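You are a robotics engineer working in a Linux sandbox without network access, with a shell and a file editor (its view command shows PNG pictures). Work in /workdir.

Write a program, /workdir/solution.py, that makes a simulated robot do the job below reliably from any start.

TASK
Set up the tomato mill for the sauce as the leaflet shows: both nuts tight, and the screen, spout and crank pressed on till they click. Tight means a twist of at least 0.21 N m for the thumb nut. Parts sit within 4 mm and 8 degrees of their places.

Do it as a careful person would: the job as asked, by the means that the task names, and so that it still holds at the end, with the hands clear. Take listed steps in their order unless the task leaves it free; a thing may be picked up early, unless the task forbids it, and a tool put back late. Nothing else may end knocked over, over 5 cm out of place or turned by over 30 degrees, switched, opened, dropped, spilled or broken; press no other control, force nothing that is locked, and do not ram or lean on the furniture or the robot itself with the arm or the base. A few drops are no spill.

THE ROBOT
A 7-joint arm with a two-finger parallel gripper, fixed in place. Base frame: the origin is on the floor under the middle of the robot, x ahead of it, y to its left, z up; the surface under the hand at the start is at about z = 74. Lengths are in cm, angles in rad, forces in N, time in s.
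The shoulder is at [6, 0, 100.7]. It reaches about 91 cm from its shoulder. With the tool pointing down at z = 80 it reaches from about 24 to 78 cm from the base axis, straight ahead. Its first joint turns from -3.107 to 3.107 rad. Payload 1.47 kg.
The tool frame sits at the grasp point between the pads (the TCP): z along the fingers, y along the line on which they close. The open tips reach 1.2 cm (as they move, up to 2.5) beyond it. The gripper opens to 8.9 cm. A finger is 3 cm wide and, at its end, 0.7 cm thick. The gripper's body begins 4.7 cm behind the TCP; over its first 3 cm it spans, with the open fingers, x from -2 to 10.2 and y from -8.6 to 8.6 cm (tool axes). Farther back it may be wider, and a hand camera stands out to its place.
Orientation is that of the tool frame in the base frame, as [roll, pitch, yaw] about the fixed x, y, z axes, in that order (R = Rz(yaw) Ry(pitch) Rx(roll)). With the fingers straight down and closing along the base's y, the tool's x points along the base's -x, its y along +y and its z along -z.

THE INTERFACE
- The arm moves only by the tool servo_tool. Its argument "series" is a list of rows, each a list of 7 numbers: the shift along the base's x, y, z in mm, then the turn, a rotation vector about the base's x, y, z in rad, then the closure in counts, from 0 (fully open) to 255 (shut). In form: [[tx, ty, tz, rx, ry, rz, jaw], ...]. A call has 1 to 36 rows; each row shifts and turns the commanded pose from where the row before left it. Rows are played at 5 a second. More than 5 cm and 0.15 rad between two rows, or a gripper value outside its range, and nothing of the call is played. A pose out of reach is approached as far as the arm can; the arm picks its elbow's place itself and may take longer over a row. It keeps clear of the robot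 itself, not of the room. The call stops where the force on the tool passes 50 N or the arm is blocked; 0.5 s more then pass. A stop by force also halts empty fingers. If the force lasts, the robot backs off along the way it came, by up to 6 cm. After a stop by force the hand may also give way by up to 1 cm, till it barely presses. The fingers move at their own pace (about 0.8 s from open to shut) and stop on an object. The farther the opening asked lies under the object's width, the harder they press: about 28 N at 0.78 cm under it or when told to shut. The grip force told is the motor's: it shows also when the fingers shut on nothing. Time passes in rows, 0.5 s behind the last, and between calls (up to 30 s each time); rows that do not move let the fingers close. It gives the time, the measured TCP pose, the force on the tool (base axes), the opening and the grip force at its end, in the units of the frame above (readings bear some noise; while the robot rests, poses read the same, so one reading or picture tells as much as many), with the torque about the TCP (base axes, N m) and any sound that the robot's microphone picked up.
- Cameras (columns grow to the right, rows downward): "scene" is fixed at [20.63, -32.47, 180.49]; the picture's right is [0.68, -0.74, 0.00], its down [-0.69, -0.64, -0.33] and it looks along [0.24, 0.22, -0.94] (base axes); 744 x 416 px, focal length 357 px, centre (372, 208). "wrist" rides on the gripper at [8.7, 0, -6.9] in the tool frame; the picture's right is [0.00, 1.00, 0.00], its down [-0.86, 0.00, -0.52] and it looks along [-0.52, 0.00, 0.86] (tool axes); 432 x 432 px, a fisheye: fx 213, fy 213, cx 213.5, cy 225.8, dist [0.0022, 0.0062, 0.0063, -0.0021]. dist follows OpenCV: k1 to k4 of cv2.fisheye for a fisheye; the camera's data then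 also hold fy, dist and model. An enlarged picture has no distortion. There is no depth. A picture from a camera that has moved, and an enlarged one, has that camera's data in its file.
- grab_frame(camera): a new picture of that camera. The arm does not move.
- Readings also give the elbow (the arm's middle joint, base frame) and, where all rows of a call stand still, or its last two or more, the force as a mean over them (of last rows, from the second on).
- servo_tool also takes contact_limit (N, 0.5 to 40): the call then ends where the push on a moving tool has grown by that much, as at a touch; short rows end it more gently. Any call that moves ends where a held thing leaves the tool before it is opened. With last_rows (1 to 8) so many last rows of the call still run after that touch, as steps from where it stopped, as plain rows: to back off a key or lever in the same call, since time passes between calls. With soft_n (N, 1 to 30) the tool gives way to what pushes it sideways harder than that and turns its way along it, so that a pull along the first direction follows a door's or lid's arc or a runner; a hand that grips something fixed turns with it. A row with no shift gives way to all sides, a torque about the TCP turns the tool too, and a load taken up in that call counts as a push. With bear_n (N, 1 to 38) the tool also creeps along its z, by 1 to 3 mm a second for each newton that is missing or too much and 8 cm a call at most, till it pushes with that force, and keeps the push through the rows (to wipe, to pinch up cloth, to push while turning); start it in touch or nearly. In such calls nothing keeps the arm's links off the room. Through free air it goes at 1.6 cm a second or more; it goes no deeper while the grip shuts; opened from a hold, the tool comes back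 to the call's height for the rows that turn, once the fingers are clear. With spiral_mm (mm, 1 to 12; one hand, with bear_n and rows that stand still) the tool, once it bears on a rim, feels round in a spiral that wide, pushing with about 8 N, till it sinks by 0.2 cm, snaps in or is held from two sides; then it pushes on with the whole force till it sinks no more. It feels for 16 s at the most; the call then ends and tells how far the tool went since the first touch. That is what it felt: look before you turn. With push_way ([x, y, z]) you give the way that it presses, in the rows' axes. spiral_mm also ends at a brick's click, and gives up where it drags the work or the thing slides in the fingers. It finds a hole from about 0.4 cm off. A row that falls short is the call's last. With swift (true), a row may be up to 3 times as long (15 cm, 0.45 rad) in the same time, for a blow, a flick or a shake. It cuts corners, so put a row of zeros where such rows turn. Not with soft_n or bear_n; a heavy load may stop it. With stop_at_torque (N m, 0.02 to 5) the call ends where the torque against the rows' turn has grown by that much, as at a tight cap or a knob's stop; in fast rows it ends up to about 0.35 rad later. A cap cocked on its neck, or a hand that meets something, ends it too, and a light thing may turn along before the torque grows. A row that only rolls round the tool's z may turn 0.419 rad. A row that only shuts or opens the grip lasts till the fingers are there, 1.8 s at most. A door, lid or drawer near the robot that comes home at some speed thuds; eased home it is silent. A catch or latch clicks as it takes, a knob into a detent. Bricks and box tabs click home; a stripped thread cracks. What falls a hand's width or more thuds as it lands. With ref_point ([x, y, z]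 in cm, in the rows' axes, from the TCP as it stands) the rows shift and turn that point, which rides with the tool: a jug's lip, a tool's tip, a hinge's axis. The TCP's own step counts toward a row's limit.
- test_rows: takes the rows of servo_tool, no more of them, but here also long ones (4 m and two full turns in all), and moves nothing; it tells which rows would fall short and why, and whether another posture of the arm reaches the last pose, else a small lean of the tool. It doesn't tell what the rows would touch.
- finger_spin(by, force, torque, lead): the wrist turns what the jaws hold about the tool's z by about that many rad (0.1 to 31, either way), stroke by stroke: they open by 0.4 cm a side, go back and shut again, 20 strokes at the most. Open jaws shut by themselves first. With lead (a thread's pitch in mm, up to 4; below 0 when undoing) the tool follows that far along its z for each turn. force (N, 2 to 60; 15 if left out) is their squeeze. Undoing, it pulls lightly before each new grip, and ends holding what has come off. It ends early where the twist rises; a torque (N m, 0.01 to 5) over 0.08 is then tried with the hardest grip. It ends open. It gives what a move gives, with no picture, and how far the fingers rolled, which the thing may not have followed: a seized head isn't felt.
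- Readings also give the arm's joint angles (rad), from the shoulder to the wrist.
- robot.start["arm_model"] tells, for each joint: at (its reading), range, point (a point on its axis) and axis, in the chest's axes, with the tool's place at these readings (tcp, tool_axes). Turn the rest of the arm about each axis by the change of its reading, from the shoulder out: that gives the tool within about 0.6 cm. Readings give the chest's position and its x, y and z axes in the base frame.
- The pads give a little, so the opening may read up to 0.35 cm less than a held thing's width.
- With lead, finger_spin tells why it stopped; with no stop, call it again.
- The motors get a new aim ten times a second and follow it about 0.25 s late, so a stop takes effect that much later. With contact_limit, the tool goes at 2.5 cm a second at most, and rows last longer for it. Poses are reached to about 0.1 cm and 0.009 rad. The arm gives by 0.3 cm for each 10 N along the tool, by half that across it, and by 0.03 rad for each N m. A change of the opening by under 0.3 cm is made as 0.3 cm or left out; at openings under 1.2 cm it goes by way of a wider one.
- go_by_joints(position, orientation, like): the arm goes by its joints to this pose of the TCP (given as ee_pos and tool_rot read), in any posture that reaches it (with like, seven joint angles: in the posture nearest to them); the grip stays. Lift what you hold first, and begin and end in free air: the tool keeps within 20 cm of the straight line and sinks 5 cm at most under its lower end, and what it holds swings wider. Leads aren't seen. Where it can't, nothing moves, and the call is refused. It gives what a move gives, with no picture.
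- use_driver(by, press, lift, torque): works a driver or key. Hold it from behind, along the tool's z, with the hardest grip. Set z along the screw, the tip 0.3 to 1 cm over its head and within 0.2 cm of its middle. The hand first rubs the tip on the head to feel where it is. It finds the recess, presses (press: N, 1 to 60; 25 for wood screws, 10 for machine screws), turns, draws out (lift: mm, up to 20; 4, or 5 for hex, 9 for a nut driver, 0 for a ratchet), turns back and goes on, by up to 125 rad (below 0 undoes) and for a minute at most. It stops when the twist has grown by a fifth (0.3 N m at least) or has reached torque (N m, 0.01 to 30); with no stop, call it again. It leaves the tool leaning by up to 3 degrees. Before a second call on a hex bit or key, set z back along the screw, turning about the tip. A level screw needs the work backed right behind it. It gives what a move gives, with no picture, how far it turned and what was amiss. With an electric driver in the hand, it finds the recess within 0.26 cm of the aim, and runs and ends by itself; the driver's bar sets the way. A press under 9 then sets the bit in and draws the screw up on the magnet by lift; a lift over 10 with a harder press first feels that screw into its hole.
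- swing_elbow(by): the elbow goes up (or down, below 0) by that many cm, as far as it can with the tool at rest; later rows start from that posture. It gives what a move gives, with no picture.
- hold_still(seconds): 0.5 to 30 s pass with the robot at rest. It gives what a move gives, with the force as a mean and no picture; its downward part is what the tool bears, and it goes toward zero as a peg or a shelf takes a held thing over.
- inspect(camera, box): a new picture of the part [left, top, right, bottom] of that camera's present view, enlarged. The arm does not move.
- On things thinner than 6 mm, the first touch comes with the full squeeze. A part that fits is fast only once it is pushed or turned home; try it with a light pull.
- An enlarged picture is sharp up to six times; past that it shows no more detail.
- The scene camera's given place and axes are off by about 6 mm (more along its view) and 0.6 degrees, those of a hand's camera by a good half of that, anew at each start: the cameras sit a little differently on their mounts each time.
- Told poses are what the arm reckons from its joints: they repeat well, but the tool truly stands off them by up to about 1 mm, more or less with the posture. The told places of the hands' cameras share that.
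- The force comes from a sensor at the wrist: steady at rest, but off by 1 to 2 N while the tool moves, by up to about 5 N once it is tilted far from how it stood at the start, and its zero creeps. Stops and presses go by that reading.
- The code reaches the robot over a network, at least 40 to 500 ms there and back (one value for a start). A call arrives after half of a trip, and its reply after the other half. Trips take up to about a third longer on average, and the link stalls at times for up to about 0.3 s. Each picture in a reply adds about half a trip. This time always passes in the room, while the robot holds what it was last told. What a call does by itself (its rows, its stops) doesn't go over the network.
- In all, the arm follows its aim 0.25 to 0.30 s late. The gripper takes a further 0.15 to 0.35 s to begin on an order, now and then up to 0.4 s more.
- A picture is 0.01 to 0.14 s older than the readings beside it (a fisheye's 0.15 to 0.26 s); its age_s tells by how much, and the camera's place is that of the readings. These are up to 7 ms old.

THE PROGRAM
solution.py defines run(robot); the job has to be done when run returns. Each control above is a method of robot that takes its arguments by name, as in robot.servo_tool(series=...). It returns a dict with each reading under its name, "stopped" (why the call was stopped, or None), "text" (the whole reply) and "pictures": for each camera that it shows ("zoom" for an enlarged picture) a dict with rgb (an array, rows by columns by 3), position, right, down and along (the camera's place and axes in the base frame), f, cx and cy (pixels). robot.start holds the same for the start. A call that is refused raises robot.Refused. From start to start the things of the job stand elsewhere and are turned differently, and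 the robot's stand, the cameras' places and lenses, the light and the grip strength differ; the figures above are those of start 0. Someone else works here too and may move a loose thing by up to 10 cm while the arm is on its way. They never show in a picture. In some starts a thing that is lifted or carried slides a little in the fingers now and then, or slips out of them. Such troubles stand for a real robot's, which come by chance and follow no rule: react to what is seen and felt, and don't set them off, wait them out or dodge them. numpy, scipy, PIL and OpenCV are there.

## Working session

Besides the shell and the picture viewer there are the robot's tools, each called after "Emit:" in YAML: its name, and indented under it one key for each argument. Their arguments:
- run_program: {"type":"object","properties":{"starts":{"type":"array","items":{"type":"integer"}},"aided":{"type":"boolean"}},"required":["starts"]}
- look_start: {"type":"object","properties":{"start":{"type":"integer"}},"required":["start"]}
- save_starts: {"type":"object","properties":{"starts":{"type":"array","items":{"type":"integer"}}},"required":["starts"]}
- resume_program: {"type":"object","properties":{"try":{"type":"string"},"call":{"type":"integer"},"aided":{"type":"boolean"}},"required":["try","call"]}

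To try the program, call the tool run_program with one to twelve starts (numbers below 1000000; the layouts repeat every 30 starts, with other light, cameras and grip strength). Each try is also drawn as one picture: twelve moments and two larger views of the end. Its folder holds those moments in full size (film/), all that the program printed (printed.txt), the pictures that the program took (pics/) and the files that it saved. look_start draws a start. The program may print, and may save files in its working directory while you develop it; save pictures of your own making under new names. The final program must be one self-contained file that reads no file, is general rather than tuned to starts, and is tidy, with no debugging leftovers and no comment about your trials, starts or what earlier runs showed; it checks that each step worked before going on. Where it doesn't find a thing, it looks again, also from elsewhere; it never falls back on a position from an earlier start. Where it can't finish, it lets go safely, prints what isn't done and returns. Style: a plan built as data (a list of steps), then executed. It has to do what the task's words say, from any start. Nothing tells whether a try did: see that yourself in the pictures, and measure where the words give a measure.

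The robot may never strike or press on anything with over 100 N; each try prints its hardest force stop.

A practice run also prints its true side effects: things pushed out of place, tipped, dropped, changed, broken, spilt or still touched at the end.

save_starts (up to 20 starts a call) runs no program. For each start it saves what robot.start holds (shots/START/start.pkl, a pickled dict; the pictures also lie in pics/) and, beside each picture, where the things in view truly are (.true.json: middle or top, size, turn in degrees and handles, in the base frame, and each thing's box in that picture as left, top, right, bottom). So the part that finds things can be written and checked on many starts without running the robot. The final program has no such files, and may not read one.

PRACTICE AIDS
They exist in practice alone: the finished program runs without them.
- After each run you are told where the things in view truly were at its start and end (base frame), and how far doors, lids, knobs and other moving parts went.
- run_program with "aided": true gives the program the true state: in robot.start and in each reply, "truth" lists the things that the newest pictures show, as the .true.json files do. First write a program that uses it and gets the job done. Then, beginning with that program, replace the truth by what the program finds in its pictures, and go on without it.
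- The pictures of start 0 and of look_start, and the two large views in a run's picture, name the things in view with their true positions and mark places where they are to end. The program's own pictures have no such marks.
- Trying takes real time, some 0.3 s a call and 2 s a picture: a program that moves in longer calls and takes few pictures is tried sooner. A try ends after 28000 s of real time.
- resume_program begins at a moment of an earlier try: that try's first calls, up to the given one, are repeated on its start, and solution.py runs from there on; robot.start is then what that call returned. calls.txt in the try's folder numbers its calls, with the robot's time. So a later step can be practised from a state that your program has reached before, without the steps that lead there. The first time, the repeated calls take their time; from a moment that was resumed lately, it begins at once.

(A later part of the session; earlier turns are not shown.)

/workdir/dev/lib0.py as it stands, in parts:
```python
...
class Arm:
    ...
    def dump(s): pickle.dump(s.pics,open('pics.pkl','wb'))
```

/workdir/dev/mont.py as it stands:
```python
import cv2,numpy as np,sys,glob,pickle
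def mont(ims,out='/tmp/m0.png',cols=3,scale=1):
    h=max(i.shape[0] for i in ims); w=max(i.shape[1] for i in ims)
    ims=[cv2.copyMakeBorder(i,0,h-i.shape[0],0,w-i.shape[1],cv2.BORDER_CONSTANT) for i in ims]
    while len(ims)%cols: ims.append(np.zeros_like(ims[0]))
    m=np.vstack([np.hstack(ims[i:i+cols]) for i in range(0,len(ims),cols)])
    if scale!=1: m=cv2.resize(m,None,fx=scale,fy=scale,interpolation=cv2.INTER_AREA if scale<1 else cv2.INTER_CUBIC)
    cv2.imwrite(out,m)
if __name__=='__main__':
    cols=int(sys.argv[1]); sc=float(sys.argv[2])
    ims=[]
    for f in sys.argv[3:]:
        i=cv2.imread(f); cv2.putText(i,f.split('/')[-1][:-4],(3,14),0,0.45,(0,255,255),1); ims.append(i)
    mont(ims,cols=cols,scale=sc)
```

```bash
cd /workdir/dev; cat > show.py <<'E'
import pickle,sys,cv2,numpy as np
from mont import mont
def load(run):
    import glob
    return pickle.load(open(glob.glob(f'/workdir/runs/{int(run):03d}_*/pics.pkl')[0],'rb'))
if __name__=='__main__':
    P=load(sys.argv[1]); cols=int(sys.argv[2]); sc=float(sys.argv[3]); ims=[]
    for i,z in enumerate(P):
        if z['tag'] in sys.argv[4:] or str(i) in sys.argv[4:]:
            im=z['rgb'][:,:,::-1].copy(); cv2.putText(im,f"{i} {z['tag']}",(3,14),0,0.5,(0,255,255),1); ims.append(im)
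    mont(ims,cols=cols,scale=sc)
E
python3 -c "
from show import *
P=load(5)
print([(i,z['tag']) for i,z in enumerate(P)])
print(P[-1]['q'],P[40]['q'])
"; python3 show.py 5 3 1 housing 11 13 1 3
```

```text
[(0, 'base'), (1, 'stand'), (2, 'base'), (3, 'stand'), (4, 'base'), (5, 'stand'), (6, 'base'), (7, 'stand'), (8, 'base'), (9, 'stand'), (10, 'base'), (11, 'stand'), (12, 'base'), (13, 'stand'), (14, 'housing'), (15, 'housing'), (16, 'housing'), (17, 'housing'), (18, 'housing'), (19, 'crank'), (20, 'bush'), (21, 'hub'), (22, 'crank'), (23, 'bush'), (24, 'hub'), (25, 'crank'), (26, 'bush'), (27, 'hub'), (28, 'crank'), (29, 'bush'), (30, 'hub'), (31, 'cup'), (32, 'nut'), (33, 'cup'), (34, 'nut'), (35, 'cup'), (36, 'nut'), (37, 'bowl'), (38, 'bowl'), (39, 'pusher'), (40, 'nut'), (41, 'hopper'), (42, 'hopper'), (43, 'rack'), (44, 'screen'), (45, 'spout'), (46, 'worm'), (47, 'rack'), (48, 'screen'), (49, 'spout'), (50, 'worm'), (51, 'rack'), (52, 'screen'), (53, 'spout'), (54, 'worm'), (55, 'rack'), (56, 'screen'), (57, 'spout'), (58, 'worm')]
[ 1.3    1.119 -1.627  2.318  1.239  0.709  3.063] [ 1.494 -1.068 -1.241  2.248 -0.984  1.496 -0.705]
```

View /tmp/m0.png

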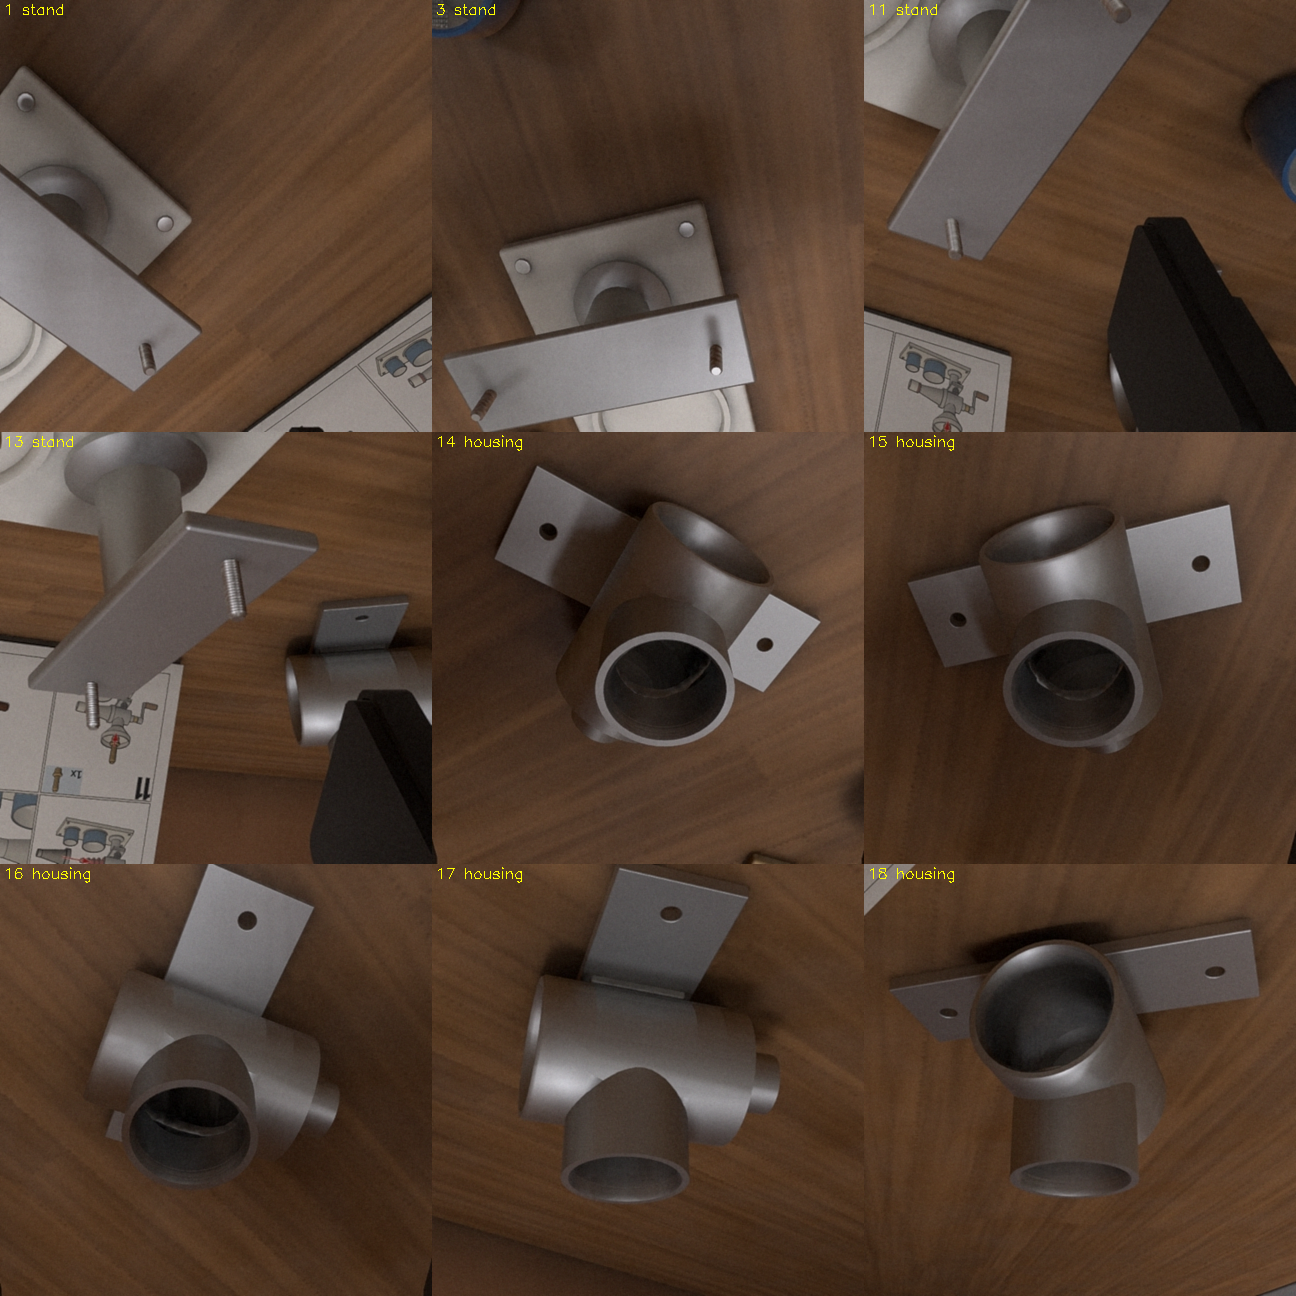

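```bash
cd /workdir/dev; python3 show.py 5 4 0.85 19 22 25 28 20 26 29 21 27 30 32 36 35 38 39 42; cp /tmp/m0.png /tmp/m1.png;  python3 show.py 5 4 0.85 43 44 45 46 47 48 49 50 51 52 53 54 55 56 57 58
```

```text
(no output)
```

View /tmp/m1.png

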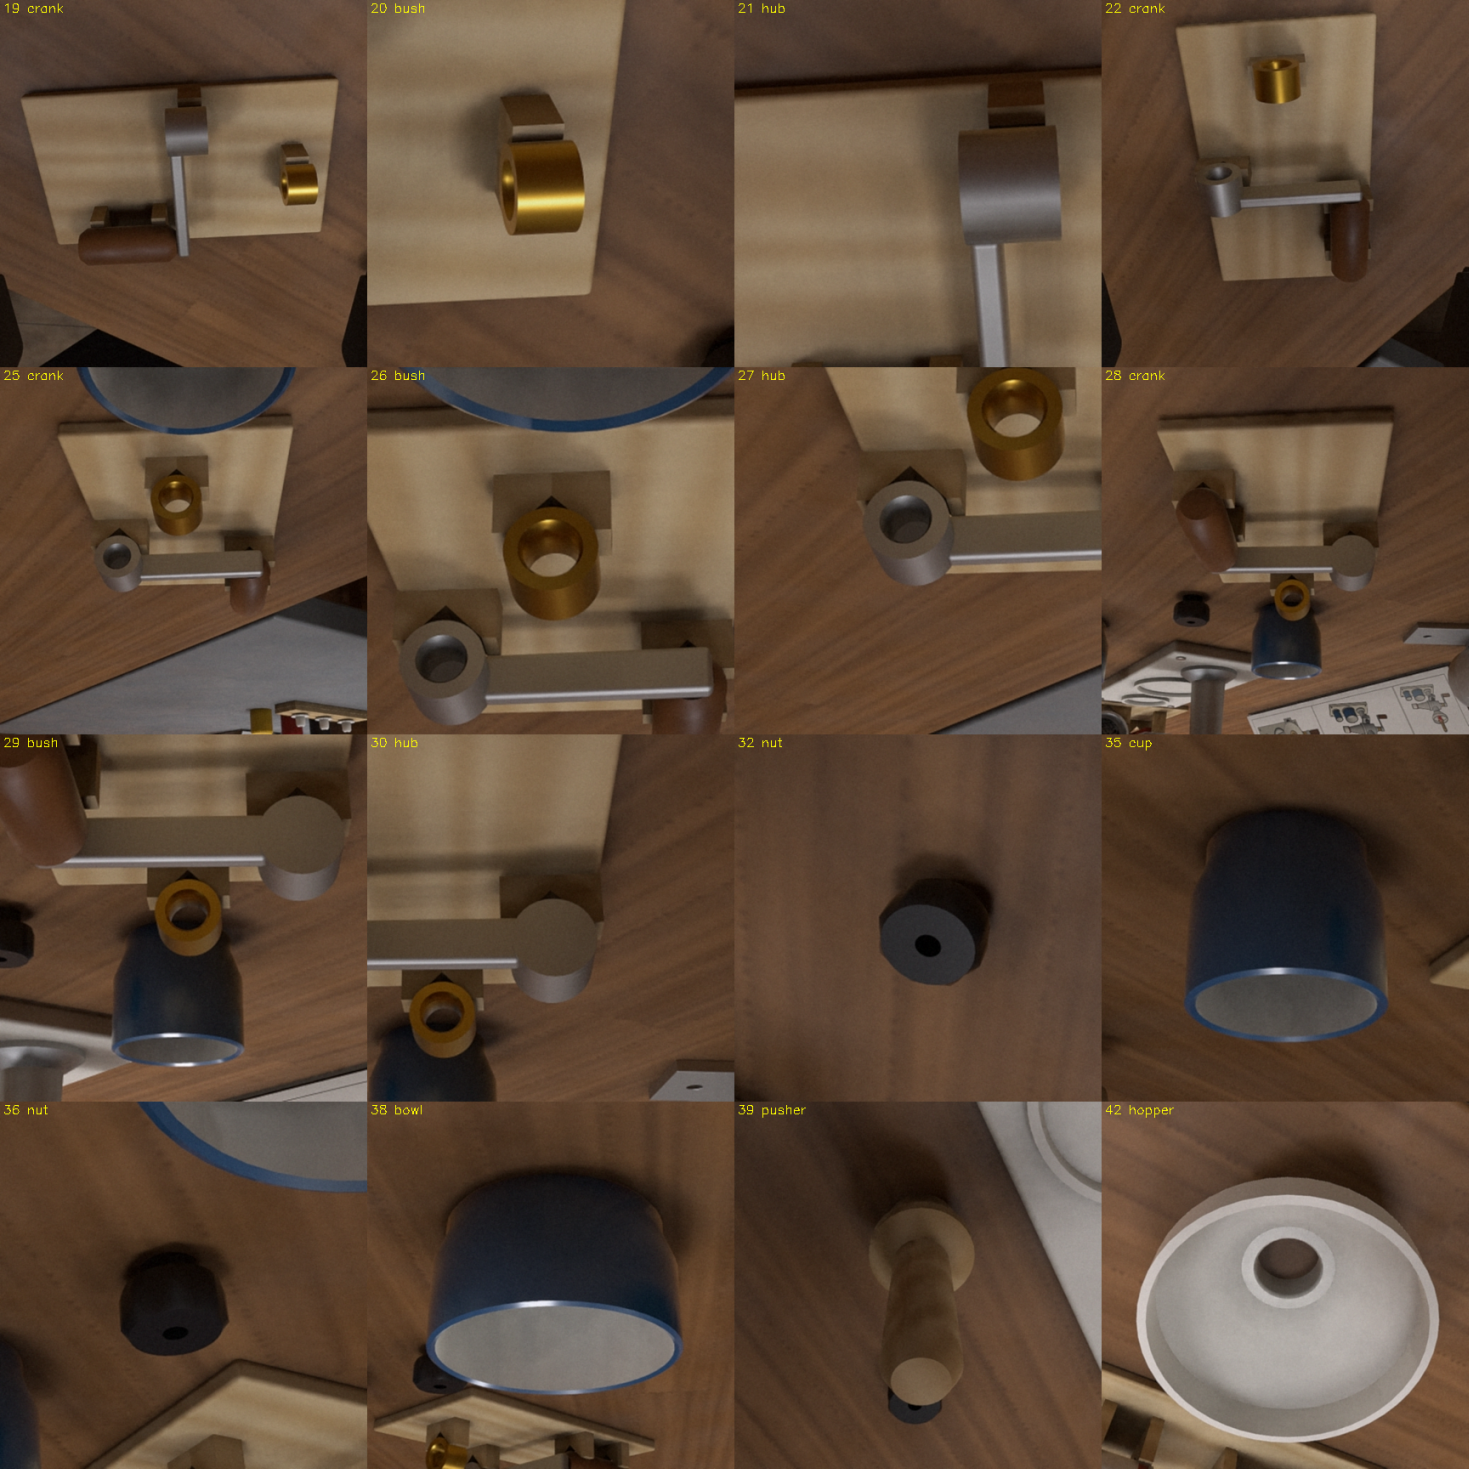

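View /tmp/m0.png

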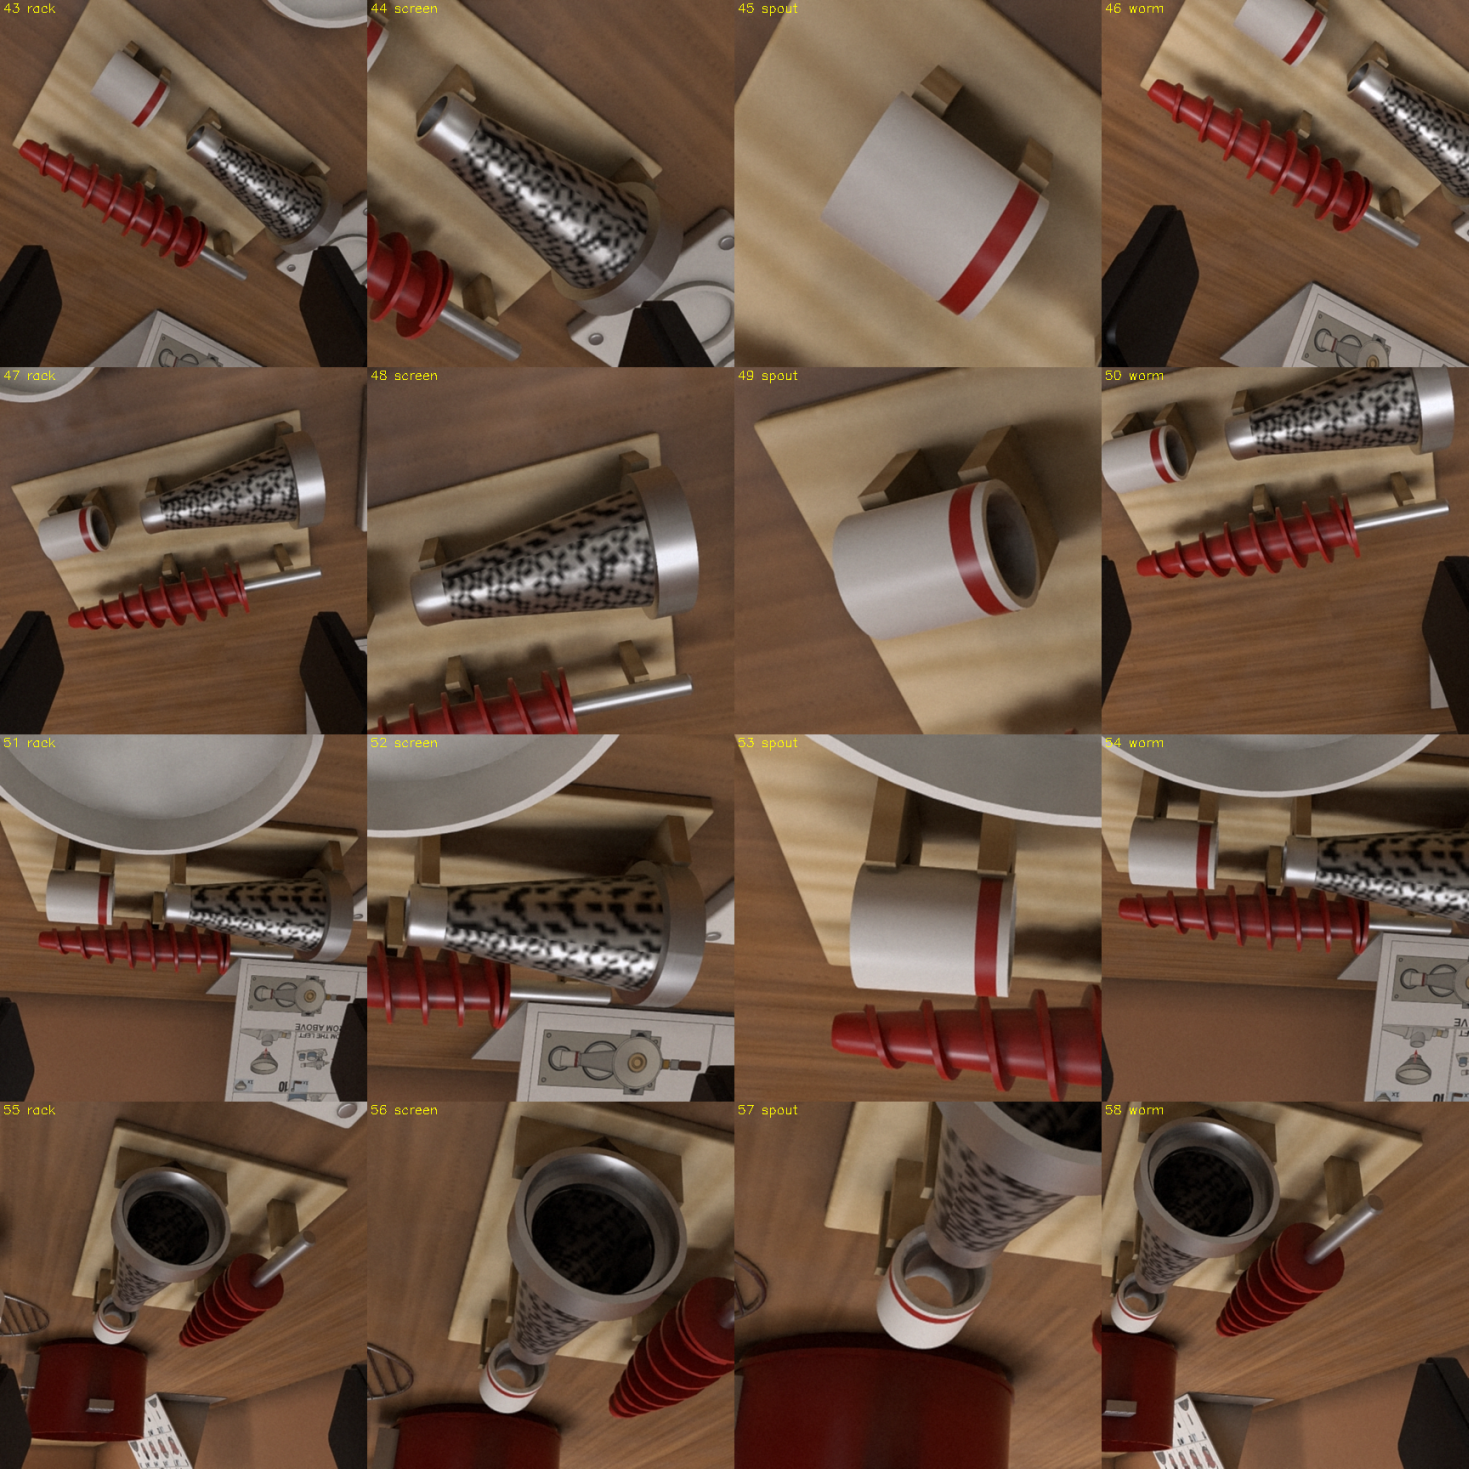

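```bash
cd /workdir/dev; cat > tri.py <<'E'
from show import *
def ray(z,u,v):
    d=z['right']*(u-z['cx'])/z['f']+z['down']*(v-z['cy'])/z['f']+z['along']; return z['position'],d/np.linalg.norm(d)
def tri(obs):
    A=np.zeros((3,3));b=np.zeros(3)
    for z,u,v in obs:
        o,d=ray(z,u,v); M=np.eye(3)-np.outer(d,d); A+=M;b+=M@o
    return np.linalg.solve(A,b).round(2)
def onz(z,u,v,h):
    o,d=ray(z,u,v); return (o+d*(h-o[2])/d[2]).round(2)
E
python3 -c "
from tri import *
P=load(4); Q=load(5)
s=1/.8
def t(i,x,y): return (P[i],(x-345.6*(i%4))*s,(y-345.6*(i//4))*s)
print('stud near',tri([t(0,107,180),t(3,1222,309),t(5,594,571),t(4,229,629)]))
print('stud far',tri([t(0,190,241),t(3,1201,225),t(5,508,597),t(4,158,585)]))
print('big ring',tri([t(0,133,265),t(3,1261,249),t(5,532,513),t(4,220,544)]))
print('small ring',tri([t(0,112,311),t(3,1317,232),t(5,515,417),t(4,261,468)]))
print('corner near end',tri([t(5,550,339),t(4,318,461),t(3,1343,264)]))
print('corner far end',tri([t(5,455,386),t(4,246,391),t(3,1347,179)]))
print('screw',tri([t(5,466,395),t(4,247,408),t(3,1340,187)]))
print('top corners',tri([t(5,603,547),t(4,245,618),t(3,1237,314)]),tri([t(5,494,581),t(4,157,561),t(3,1215,207)]),tri([t(5,503,616),t(4,143,596),t(3,1182,217)]))
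print('corner',onz(Q[3],705-432,201,75.2),onz(Q[3],499-432,249,75.2),onz(Q[3],686-432,229,75.3),onz(Q[3],523-432,266,75.3))
def q(i,k,x,y): return (Q[i],x-432*(k%3),y-432*(k//3))
print('hole A',tri([q(14,4,548,531),q(15,5,958,619)]),'hole B',tri([q(14,4,764,644),q(15,5,1200,563),q(16,6,247,920),q(17,7,671,913)]))
print('throat',tri([q(14,4,665,688),q(15,5,1073,689),q(16,6,190,1133),q(17,7,625,1177)]))
print('mouth',tri([q(14,4,712,545),q(15,5,1049,538),q(18,8,1044,1008)]))
print('foot',tri([q(15,5,1229,504),q(17,7,619,868),q(14,4,820,621)]),tri([q(15,5,1242,602),q(16,6,314,908),q(14,4,764,691)]))
print('boss',tri([q(16,6,337,1110),q(17,7,778,1085)]))
"

```

```text
stud near [ 57.45   5.2  117.5 ]
stud far [ 57.23   5.37 110.73]
big ring [ 56.33   2.03 101.22]
small ring [57.34 -3.85 95.24]
corner near end [ 57.17   6.06 117.56]
corner far end [ 58.57   1.01 107.55]
screw [ 59.18  -1.4  102.18]
top corners [ 53.94   4.02 106.51] [ 57.9    5.11 107.04] [ 57.37   5.86 110.53]
corner [57.65 11.29 75.2 ] [45.78  8.01 75.2 ] [56.63  9.7  75.3 ] [47.06  7.07 75.3 ]
hole A [66.76 36.01 74.63] hole B [58.67 27.97 74.61]
throat [62.79 31.94 82.5 ]
mouth [65.38 29.35 77.51]
foot [59.19 25.22 74.61] [55.97 28.52 74.81]
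boss [57.99 36.39 77.66]
```

```bash
cd /workdir/dev; python3 -c "
from tri import *
P=load(4); Q=load(5)
def q(i,k,x,y): return (Q[i],x-432*(k%3),y-432*(k//3))
print('stud far base',tri([q(1,0,144,346),q(3,1,715,347),q(11,2,952,223),q(13,3,92,684)]))
print('stud far top',tri([q(1,0,150,371),q(3,1,716,371),q(11,2,956,255),q(13,3,93,724)]))
print('stud near base',tri([q(3,1,489,394),q(13,3,231,562)]),'top',tri([q(3,1,476,416),q(13,3,238,613)]))
print('corner',tri([q(1,0,201,331),q(3,1,737,297),q(11,2,981,259)]),tri([q(1,0,134,390),q(3,1,754,381),q(11,2,890,228),q(13,3,29,685)]))
print('screw',tri([q(1,0,165,223),q(3,1,686,229)]),tri([q(1,0,26,101),q(3,1,523,266)]))
s=1/.8
def t(i,x,y): return (P[i],(x-345.6*(i%4))*s,(y-345.6*(i//4))*s)
for n,a in dict(big=t(5,532,513),small=t(5,515,417),cf=t(5,455,386),cn=t(4,318,461),screw=t(5,466,395),bigedge=t(5,566,513),bigin=t(5,561,513),smalledge=t(5,540,417),smallin=t(5,535,417)).items(): print(n,onz(*a,75.5))
"
```

```text
stud far base [58.42  6.43 83.16]
stud far top [58.46  6.37 85.01]
stud near base [47.31  3.34 83.17] top [47.34  3.33 84.95]
corner [59.29  8.99 82.99] [60.44  4.59 83.01]
screw [56.65  9.79 75.65] [47.17  7.19 75.6 ]
big [55.17 -3.55 75.5 ]
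small [ 57.55 -12.37  75.5 ]
cf [ 64.59 -14.66  75.5 ]
cn [ 52.84 -17.91  75.5 ]
screw [ 63.38 -14.02  75.5 ]
bigedge [50.22 -3.56 75.5 ]
bigin [50.95 -3.56 75.5 ]
smalledge [ 54.47 -12.38  75.5 ]
smallin [ 55.09 -12.38  75.5 ]
```

```bash
cd /workdir/dev; cat > geom.py <<'E'
import numpy as np
import cv2
from scipy.spatial.transform import Rotation

EX, EY, EZ = np.eye(3)


# ---------------------------------------------------------------- geometry

def unit(v):
    v = np.asarray(v, float)
    return v / np.linalg.norm(v, axis=-1, keepdims=True)


def turn(vector):
    return Rotation.from_rotvec(np.asarray(vector, float)).as_matrix()


def turn_of(matrix):
    return Rotation.from_matrix(matrix).as_rotvec()


def wrap(angle):
    return (angle + np.pi) % (2 * np.pi) - np.pi


def frame(place=(0, 0, 0), axes=None):
    pose = np.eye(4)
    pose[:3, 3] = place
    if axes is not None:
        pose[:3, :3] = axes
    return pose


def upright(x, y, z, yaw=0.0):
    return frame((x, y, z), turn(EZ * yaw))


def inverse(pose):
    return frame(-pose[:3, :3].T @ pose[:3, 3], pose[:3, :3].T)


def carry(pose, points):
    return np.asarray(points, float) @ pose[:3, :3].T + pose[:3, 3]


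def shifted(pose, shift):
    return frame(pose[:3, 3] + shift, pose[:3, :3])


def heading(pose):
    return np.arctan2(pose[1, 0], pose[0, 0])


def twist(step):
    return frame(step[:3], turn(step[3:]))


def twist_of(pose):
    return np.r_[pose[:3, 3], turn_of(pose[:3, :3])]


class Shape:
    """A body of turned surfaces and blocks, which knows the edges that it shows to an eye."""

    def __init__(self):
        self.cones, self.blocks, self.rims, self.flanks, self.bars = [], [], [], [], []

    def lathe(self, origin, axis, profile):
        """Profile rows: (along, radius, marks); 'o' draws the circle, '-' the flank to the next row."""
        origin, axis = np.array(origin, float), np.array(axis, float)
        for i, (t, r, marks) in enumerate(profile):
            if "o" in marks:
                self.rims.append((origin + t * axis, axis, r))
            if i + 1 < len(profile):
                cone = (origin, axis, t, r, *profile[i + 1][:2])
                self.cones.append(cone)
                if "-" in marks:
                    self.flanks.append(cone)
        return self

    def block(self, low, high, faces=""):
        """Faces whose borders are drawn: X, Y, Z for the high side, x, y, z for the low one."""
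        ends = np.array([low, high], float)
        self.blocks.append(ends)
        for face in faces:
            k = "xyz".index(face.lower())
            corners = np.empty((4, 3))
            corners[:, k] = ends[int(face.isupper()), k]
            corners[:, (k + 1) % 3] = ends[[0, 1, 1, 0], (k + 1) % 3]
            corners[:, (k + 2) % 3] = ends[[0, 0, 1, 1], (k + 2) % 3]
            self.bars += [(corners[i], corners[i - 1]) for i in range(4)]
        return self

    def edges(self, eye, gap, counts=None):
        """Points on the edges, their tangents, a nudge off the surface, and the count for each edge."""
        points, tangents, nudges, used = [], [], [], []

        def spread(length, least):
            used.append(counts[len(used)] if counts else max(least, int(length / gap)))
            return (np.arange(used[-1])[:, None] + 0.5) / used[-1]

        def line(a, b, nudge):
            s = spread(np.linalg.norm(b - a), 3)
            points.append(a + s * (b - a))
            tangents.append(unit(b - a) + 0 * s)
            nudges.append(nudge + 0 * s)

        for centre, axis, r in self.rims:
            u = unit(np.cross(axis, [0.3, 0.5, 0.8]))
            v = np.cross(axis, u)
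            a = 2 * np.pi * spread(2 * np.pi * r, 12)
            points.append(centre + r * (np.cos(a) * u + np.sin(a) * v))
            tangents.append(np.cos(a) * v - np.sin(a) * u)
            nudges.append(0 * points[-1])
        for origin, axis, t0, r0, t1, r1 in self.flanks:
            height = (eye - origin) @ axis
            out = eye - origin - height * axis
            away = np.linalg.norm(out) + 1e-6
            cos = (r0 + (r1 - r0) / (t1 - t0) * (height - t0)) / away
            for side in (-1, 1):
                c = np.clip(cos, -1, 1)
                radial = (c * out + side * np.sqrt(1 - c * c) * np.cross(axis, out)) / away
                nudge = radial * (0.04 if abs(cos) < 1 else -0.3)
                line(origin + t0 * axis + r0 * radial, origin + t1 * axis + r1 * radial, nudge)
        for a, b in self.bars:
            line(a, b, np.zeros(3))
        return np.vstack(points), np.vstack(tangents), np.vstack(nudges), used

    def hides(self, points, eye, margin=0.0):
        """Which of the points this body hides from the eye."""
        far = np.linalg.norm(eye - points, axis=1)
        way = (eye - points) / far[:, None]
        hidden = np.zeros(len(points), bool)
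        with np.errstate(divide="ignore", invalid="ignore"):
            for low, high in self.blocks:
                a, b = (low - margin - points) / way, (high + margin - points) / way
                enter, leave = np.minimum(a, b).max(1), np.maximum(a, b).min(1)
                hidden |= (leave - np.maximum(enter, 0) > 0.03) & (enter < far)
            for origin, axis, t0, r0, t1, r1 in self.cones:
                h, dh = (points - origin) @ axis, way @ axis
                p, d = points - origin - np.outer(h, axis), way - np.outer(dh, axis)
                if abs(t1 - t0) < 1e-6:
                    s = (t0 - h) / dh
                    r = np.linalg.norm(p + s[:, None] * d, axis=1)
                    hidden |= (s > 0.03) & (s < far) & (r > min(r0, r1)) & (r < max(r0, r1) + margin)
                    continue
                slope = (r1 - r0) / (t1 - t0)
                r, dr = r0 + margin + slope * (h - t0), slope * dh
                a, b, c = (d * d).sum(1) - dr * dr, (p * d).sum(1) - r * dr, (p * p).sum(1) - r * r
                root = np.sqrt(b * b - a * c)
                for s in ((-b - root) / a, (root - b) / a):
                    t = h + s * dh
                    hidden |= (s > 0.03) & (s < far) & (t > min(t0, t1)) & (t < max(t0, t1))
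        return hidden
E
cat > models.py <<'E'
from geom import *
O=(0,0,0)
def base(d):
    s=Shape()
    s.block((d['x0'],-d['w'],0),(d['x1'],d['w'],d['h']),'Z')
    s.block((-d['tx'],-d['ty'],d['top']-0.6),(d['tx'],d['ty'],d['top']),'Z')
    s.lathe(O,EZ,[(d['h'],d['fr'],''),(d['h']+.25,d['fr'],'o'),(d['h']+1.2,d['cr'],'-'),(d['top']-.6,d['cr'],'')])
    for y in(-1,1):
        s.lathe((0,y*d['sy'],0),EZ,[(d['top'],d['sr'],'-'),(d['st'],d['sr'],'o'),(d['st'],0,'')])
        for x in (d['sx0'],d['sx1']): s.lathe((x,y*d['scy'],0),EZ,[(d['h'],d['scr'],''),(d['sch'],d['scr'],'o'),(d['sch'],0,'')])
    for x,ri,ro in((d['bx'],d['bi'],d['bo']),(d['cx'],d['ci'],d['co'])):
        s.lathe((x,0,0),EZ,[(d['h'],ro,''),(d['rh'],ro,'o'),(d['rh'],ri,'o'),(d['h'],ri,'')])
    return s
def housing(d):
    s=Shape(); z=-d['H']
    s.block((d['f0'],-d['fy'],z),(d['f1'],d['fy'],z+d['ft']),'Z')
    for y in(-1,1): s.lathe((d['hx'],y*d['hy'],0),EZ,[(z+d['ft'],d['hr'],'o')])
    s.lathe(O,EX,[(d['b0'],d['sr'],'o'),(d['b0'],d['br'],'o-'),(d['x0'],d['br'],''),(d['x0'],d['R'],'o-'),(d['x1'],d['R'],'o'),(d['x1'],d['mi'],'o'),(d['x1']-.4,2.4,''),(d['x0']+.5,2.4,''),(d['x0']+.5,0,'')])
    s.lathe(O,EZ,[(1.0,d['to'],'-'),(d['tt'],d['to'],'o'),(d['tt'],d['ti'],'o'),(2.,d['ti'],'')])
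    return s
def worm(d):
    s=Shape()
    s.lathe(O,EX,[(d['s0'],0,''),(d['s0'],d['sr'],'o-'),(0,d['sr'],''),(0,d['R'],'o'),(.25,d['R'],''),(.25,d['c0'],'-'),(d['m'],d['c1'],'-'),(d['L'],d['c2'],'o'),(d['L'],0,'')])
    return s
def screen(d):
    s=Shape()
    s.lathe(O,EX,[(d['cl'],2.3,''),(d['cl']-.3,2.9,''),(0,d['ri'],'o'),(0,d['R'],'o-'),(d['cl'],d['R'],'o'),(d['cl'],d['c0'],'-'),(d['n0'],d['c1'],'o'),(d['n0'],d['nr'],'-'),(d['L'],d['nr'],'o'),(d['L'],d['ni'],'o'),(d['n0'],d['ni'],'')])
    return s
def spout(d):
    s=Shape()
    s.lathe(O,EX,[(1.5,1.3,''),(0,d['ri'],'o'),(0,d['R'],'o'),(d['r0'],d['R'],'o'),(d['r1'],d['R'],'o-'),(d['L'],d['R'],'o'),(d['L'],1.,''),(1.5,1.,'')])
    return s
def bush(d):
    s=Shape(); L=d['L']/2
    s.lathe(O,EX,[(-L+.2,d['ri'],''),(-L,d['ch'],'o'),(-L,d['R'],'o-'),(L,d['R'],'o'),(L,d['ch'],'o'),(L-.2,d['ri'],''),(-L+.2,d['ri'],'')])
    return s
def crank(d):
    s=Shape()
    s.lathe(O,EX,[(-1.4,0,''),(-1.4,.55,''),(-.2,.55,''),(0,d['ch'],'o'),(0,d['R'],'o-'),(-d['L'],d['R'],'o'),(-d['L'],0,'')])
    s.block((d['a0'],-d['aw'],-d['al']),(d['a1'],d['aw'],-1.),'yY')
    s.lathe((0,0,-d['arm']),EX,[(d['a0'],d['h1'],''),(d['a0']-.6,d['hr'],'-'),(d['he']+.6,d['hr'],''),(d['he'],d['h1'],'o'),(d['he'],0,'')])
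    return s
def pot(d):
    return Shape().lathe(O,EZ,[(0,0,''),(0,d['f'],'o-'),(d['k'],d['R']-d['dr'],'-'),(d['H'],d['R'],'o'),(d['H'],d['ri'],'o'),(.3,d['f']-.2,'')])
def hopper(d):
    return Shape().lathe(O,EZ,[(0,d['bi'],'o'),(0,d['nr'],''),(d['n'],d['nr'],''),(d['n'],2.6,''),(d['k'],d['R'],'o-'),(d['H'],d['R'],'o'),(d['H'],d['ri'],'o'),(d['k'],d['ri'],''),(d['fl'],d['fr'],'o'),(d['fl'],d['bi'],'o'),(0,d['bi'],'')])
def pusher(d):
    return Shape().lathe(O,EZ,[(0,d['f'],'o-'),(d['c0'],d['f'],''),(d['c0'],d['R'],'o'),(d['c1'],d['R'],'o'),(d['c1'],d['g'],'-'),(d['H']-.5,d['g'],''),(d['H'],d['t'],'o'),(d['H'],0,'')])
def nut(d):
    return Shape().lathe(O,EZ,[(0,d['f'],''),(.5,d['f'],''),(.5,d['R'],'-'),(d['H']-.2,d['R'],''),(d['H'],d['t'],'o'),(d['H'],d['b'],'o'),(0,d['b'],'')])
def board(d):
    return Shape().block((-d['x'],-d['y'],0),(d['x'],d['y'],d['h']),'Z')
D=dict(
 base=(base,dict(x0=-4.4,x1=21.9,w=6.1,h=1.3,tx=2.25,ty=7.3,top=9.1,fr=2.8,cr=1.7,sy=5.75,sr=.3,st=11.,sx0=-3.5,sx1=21.,scy=4.95,scr=.45,sch=1.55,bx=8.7,bi=4.2,bo=4.7,cx=17.85,ci=2.5,co=3.,rh=1.8)),
 housing=(housing,dict(H=3.5,f0=-2.2,f1=2.2,fy=7.4,ft=.5,hx=0,hy=5.75,hr=.38,b0=-6.3,sr=.7,br=1.25,x0=-4.3,R=2.85,x1=3.8,mi=2.65,to=2.45,tt=5.1,ti=2.15)),
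 worm=(worm,dict(s0=-6.5,sr=.5,R=2.3,c0=1.6,m=6,c1=1.6,L=16.5,c2=.6)),
 screen=(screen,dict(cl=1.8,ri=3.1,R=3.3,c0=2.7,n0=10.8,c1=1.35,nr=1.3,L=12.4,ni=1.05)),
 spout=(spout,dict(ri=1.5,R=1.75,r0=.3,r1=.9,L=4.2)),
 bush=(bush,dict(L=1.5,ri=.58,ch=.75,R=1.08)),
 crank=(crank,dict(ch=.75,R=1.2,L=2.,a0=-1.8,a1=-1.2,aw=.7,al=7.7,arm=7.,h1=.8,hr=1.1,he=-7.6)),
 bowl=(pot,dict(f=3.9,k=1.5,dr=.05,R=4.45,H=5.,ri=4.2)),
 cup=(pot,dict(f=2.3,k=1.5,dr=.05,R=2.8,H=5.,ri=2.55)),
 hopper=(hopper,dict(bi=1.5,nr=2.0,n=2.,k=5.8,R=5.9,H=7.4,ri=5.65,fl=2.5,fr=2.1)),
 pusher=(pusher,dict(f=1.35,c0=2.,R=2.1,c1=2.6,g=1.2,H=10.8,t=.9)),
 nut=(nut,dict(f=1.,R=1.33,H=2.,t=1.2,b=.3)),
 rest=(board,dict(x=8.5,y=5.,h=.8)), rack=(board,dict(x=12.5,y=8.,h=.8)))
E
cat > fitd.py <<'E'
from models import *
from show import load, mont
import pickle,os
def campose(z): return frame(z['position'],np.column_stack([z['right'],z['down'],z['along']]))
def proj(z,C,X):
    c=carry(inverse(C),X); return c[:,:2]/c[:,2:]*z['f']+[z['cx'],z['cy']],c[:,2]
def peaks(img,uv,n,reach,K=4):
    d=np.arange(-reach-1,reach+1.01,.5); t=np.c_[-n[:,1],n[:,0]]; acc=0
    for k in(-2,0,2):
        p=(uv+k*t)[:,None]+d[None,:,None]*n[:,None]
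        acc=acc+cv2.remap(img,p[...,0].astype('f4'),p[...,1].astype('f4'),cv2.INTER_LINEAR,borderMode=cv2.BORDER_REPLICATE)/3
    g=acc[:,2:]-acc[:,:-2]; m=g.mean(2); g=np.sqrt(m**2+2*((g-m[...,None])**2).mean(2)*3)
    pk=(g[:,1:-1]>g[:,:-2])&(g[:,1:-1]>=g[:,2:])
    off=d[2:-2]+.25*(g[:,:-2]-g[:,2:])/(g[:,:-2]-2*g[:,1:-1]+g[:,2:]-1e-6)
    s=np.where(pk,g[:,1:-1]/(acc[:,2:-2].mean(2)+25),0); o=np.argsort(-s,1)[:,:K]
    s=np.take_along_axis(s,o,1); return np.clip(np.take_along_axis(off,o,1),-99,99),s**2/(s**2+.05**2)
FING=Shape().block((-1.6,4.3,-8),(1.6,7,1.4)).block((-1.6,-7,-8),(1.6,-4.3,1.4))
class Fit:
    def __init__(s): s.items=[]; s.hand=np.eye(4); s.dims={k:dict(v[1]) for k,v in D.items()}
    def add(s,name,pose,pics,free=(0,1,5),fixed=(),occ=()): s.items.append(dict(name=name,pose=pose,pics=pics,free=list(free),fixed=fixed,occ=occ))
    def pts(s,it,z,dims,pose,hand,counts=None):
        C=campose(z)@hand; eye=carry(inverse(pose),C[:3,3]); sh=D[it['name']][0](dims)
        p,t,nd,cn=sh.edges(eye,z.get('gap',.25),counts); X=carry(pose,p); uv,dep=proj(z,C,X)
        if counts: return uv
        u2,_=proj(z,C,carry(pose,p+.01*t)); tt=unit(u2-uv)
        ok=~sh.hides(p+nd,eye)&(uv>3).all(1)&(uv<np.array(z['rgb'].shape[1::-1])-3).all(1)&(dep>1)
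        if 'tp' in z and z.get('fing',True):
            Ti=inverse(frame(z['tp'],z['tR'])); ok&=~FING.hides(carry(Ti,X),carry(Ti,C[:3,3]))
        return uv,np.c_[-tt[:,1],tt[:,0]],ok,cn,dep
    def solve(s,reach,hand=False,dims=False,items=None,n=1):
      items=items or s.items
      for _ in range(n):
        keys=[('h',k) for k in range(6)] if hand else []
        for i,it in enumerate(items):
            keys+=[(i,k) for k in it['free']]
            if dims: keys+=[(it['name'],k) for k in s.dims[it['name']] if k not in it['fixed'] and (it['name'],k) not in keys]
        idx={k:i for i,k in enumerate(keys)}; J=[];Of=[];S=[];sc=[]
        for i,it in enumerate(items):
            dm=s.dims[it['name']]
            for z in it['pics']:
                uv,nr,ok,cn,dep=s.pts(it,z,dm,it['pose'],s.hand)
                if ok.sum()<5: continue
                j=np.zeros((ok.sum(),len(keys))); e=1e-4
                for k in keys:
                    d2,p2,h2=dm,it['pose'],s.hand
                    if k[0]=='h': h2=h2@twist(np.eye(6)[k[1]]*e)
                    elif k[0]==i: p2=p2@twist(np.eye(6)[k[1]]*e)
                    elif k[0]==it['name']: d2=dict(dm); d2[k[1]]+=e
                    else: continue
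                    j[:,idx[k]]=((s.pts(it,z,d2,p2,h2,cn)-uv)*nr).sum(1)[ok]/e
                ppc=z['f']/np.median(dep); r=max(2.,reach*ppc)
                img=cv2.GaussianBlur(z['rgb'].astype('f4'),(0,0),max(.7,r/12))
                o,st=peaks(img,uv[ok],nr[ok],int(r+1)); J.append(j);Of.append(o);S.append(st);sc.append(np.full(len(o),r))
        J=np.vstack(J);Of=np.vstack(Of);S=np.vstack(S);sc=np.hstack(sc); x=np.zeros(len(keys))
        pri=np.array([1/.3**2 if isinstance(k[1],str) else (1 if k[1]<3 else 100) for k in keys])*4
        for f in(.6,.5,.4,.3,.3,.25,.25):
            sg=np.maximum(sc*f,.9)[:,None]; w=S*np.exp(-.5*((Of-(J@x)[:,None])/sg)**2); w/=w.sum(1,keepdims=True)+.15
            W=w.sum(1)/sg[:,0]**2; y=(w*Of).sum(1)/sg[:,0]**2
            A=J.T@(J*W[:,None])+np.diag(pri); x=np.linalg.solve(A,J.T@y)
        s.sd=dict(zip(keys,np.sqrt(np.diag(np.linalg.inv(A))))); s.q=w.sum(1).mean()
        if hand: s.hand=s.hand@twist(x[:6])
        for i,it in enumerate(items):
            t=np.zeros(6)
            for k in it['free']: t[k]=x[idx[i,k]]
            it['pose']=it['pose']@twist(t)
        for k in keys:
            if isinstance(k[1],str): s.dims[k[0]][k[1]]+=x[idx[k]]
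    def draw(s,it,z):
        uv,nr,ok,cn,_=s.pts(it,z,s.dims[it['name']],it['pose'],s.hand); im=(255*(z['rgb'][:,:,::-1]/255.)**.7).astype('u1').copy()
        for p in uv[ok]: cv2.circle(im,tuple((p*16).astype(int)),12,(0,255,0),-1,cv2.LINE_AA,4)
        return im
    def report(s,items=None):
        print('hand',twist_of(s.hand).round(4),'q',round(s.q,2))
        for it in items or s.items:
            print(it['name'],it['pose'][:3,3].round(2),np.degrees(Rotation.from_matrix(it['pose'][:3,:3]).as_euler('xyz')).round(1),' '.join(f"{k}={v:.2f}"+('?' if s.sd.get((it['name'],k),0)>.03 else '') for k,v in s.dims[it['name']].items()))
E
cat > f1.py <<'E'
from fitd import *
P=load(4);Q=load(5);r=np.radians
F=Fit(); tg=lambda *t:[z for z in Q if z['tag'] in t]
F.add('base',upright(52.88,4.87,74,r(-75)),P+tg('base','stand'))
F.add('housing',upright(62.75,32,77.5,r(-45)),tg('housing'),fixed=('H',),free=(0,1,2,5))
F.solve(.5,n=2); F.solve(.4,hand=True,dims=True,n=3);F.solve(.2,hand=True,dims=True,n=3);F.solve(.1,hand=True,dims=True,n=2); F.report()
pickle.dump(F,open('F1.pkl','wb'))
b,h=F.items
mont([F.draw(b,z) for z in (P[5],Q[2],Q[3],Q[12],Q[13])]+[F.draw(h,z) for z in h['pics'][1:]],cols=3)
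E
time python3 f1.py
```

```text
hand [ 1.799e-01  6.700e-02 -2.561e-01  6.400e-03 -3.700e-03  2.000e-04] q 0.81
base [52.87  4.96 74.  ] [  0.    0.  -74.8] x0=-4.98 x1=22.74 w=6.16 h=1.16 tx=2.28 ty=7.28 top=8.97 fr=3.05 cr=1.73 sy=5.79 sr=0.28 st=10.94 sx0=-3.81 sx1=21.57 scy=5.00 scr=0.38 sch=1.47 bx=8.72? bi=4.28? bo=4.65? cx=18.18? ci=2.72? co=2.92? rh=0.94?
housing [62.71 31.92 77.43] [  0.    0.  -45.5] H=3.50 f0=-2.37 f1=2.38 fy=7.38 ft=0.57 hx=-0.01 hy=5.80 hr=0.38 b0=-6.20 sr=0.70? br=1.29 x0=-4.40 R=2.89 x1=4.00 mi=2.59 to=2.39 tt=5.19 ti=2.11
real	0m13.986s
user	0m14.802s
sys	0m0.290s
```

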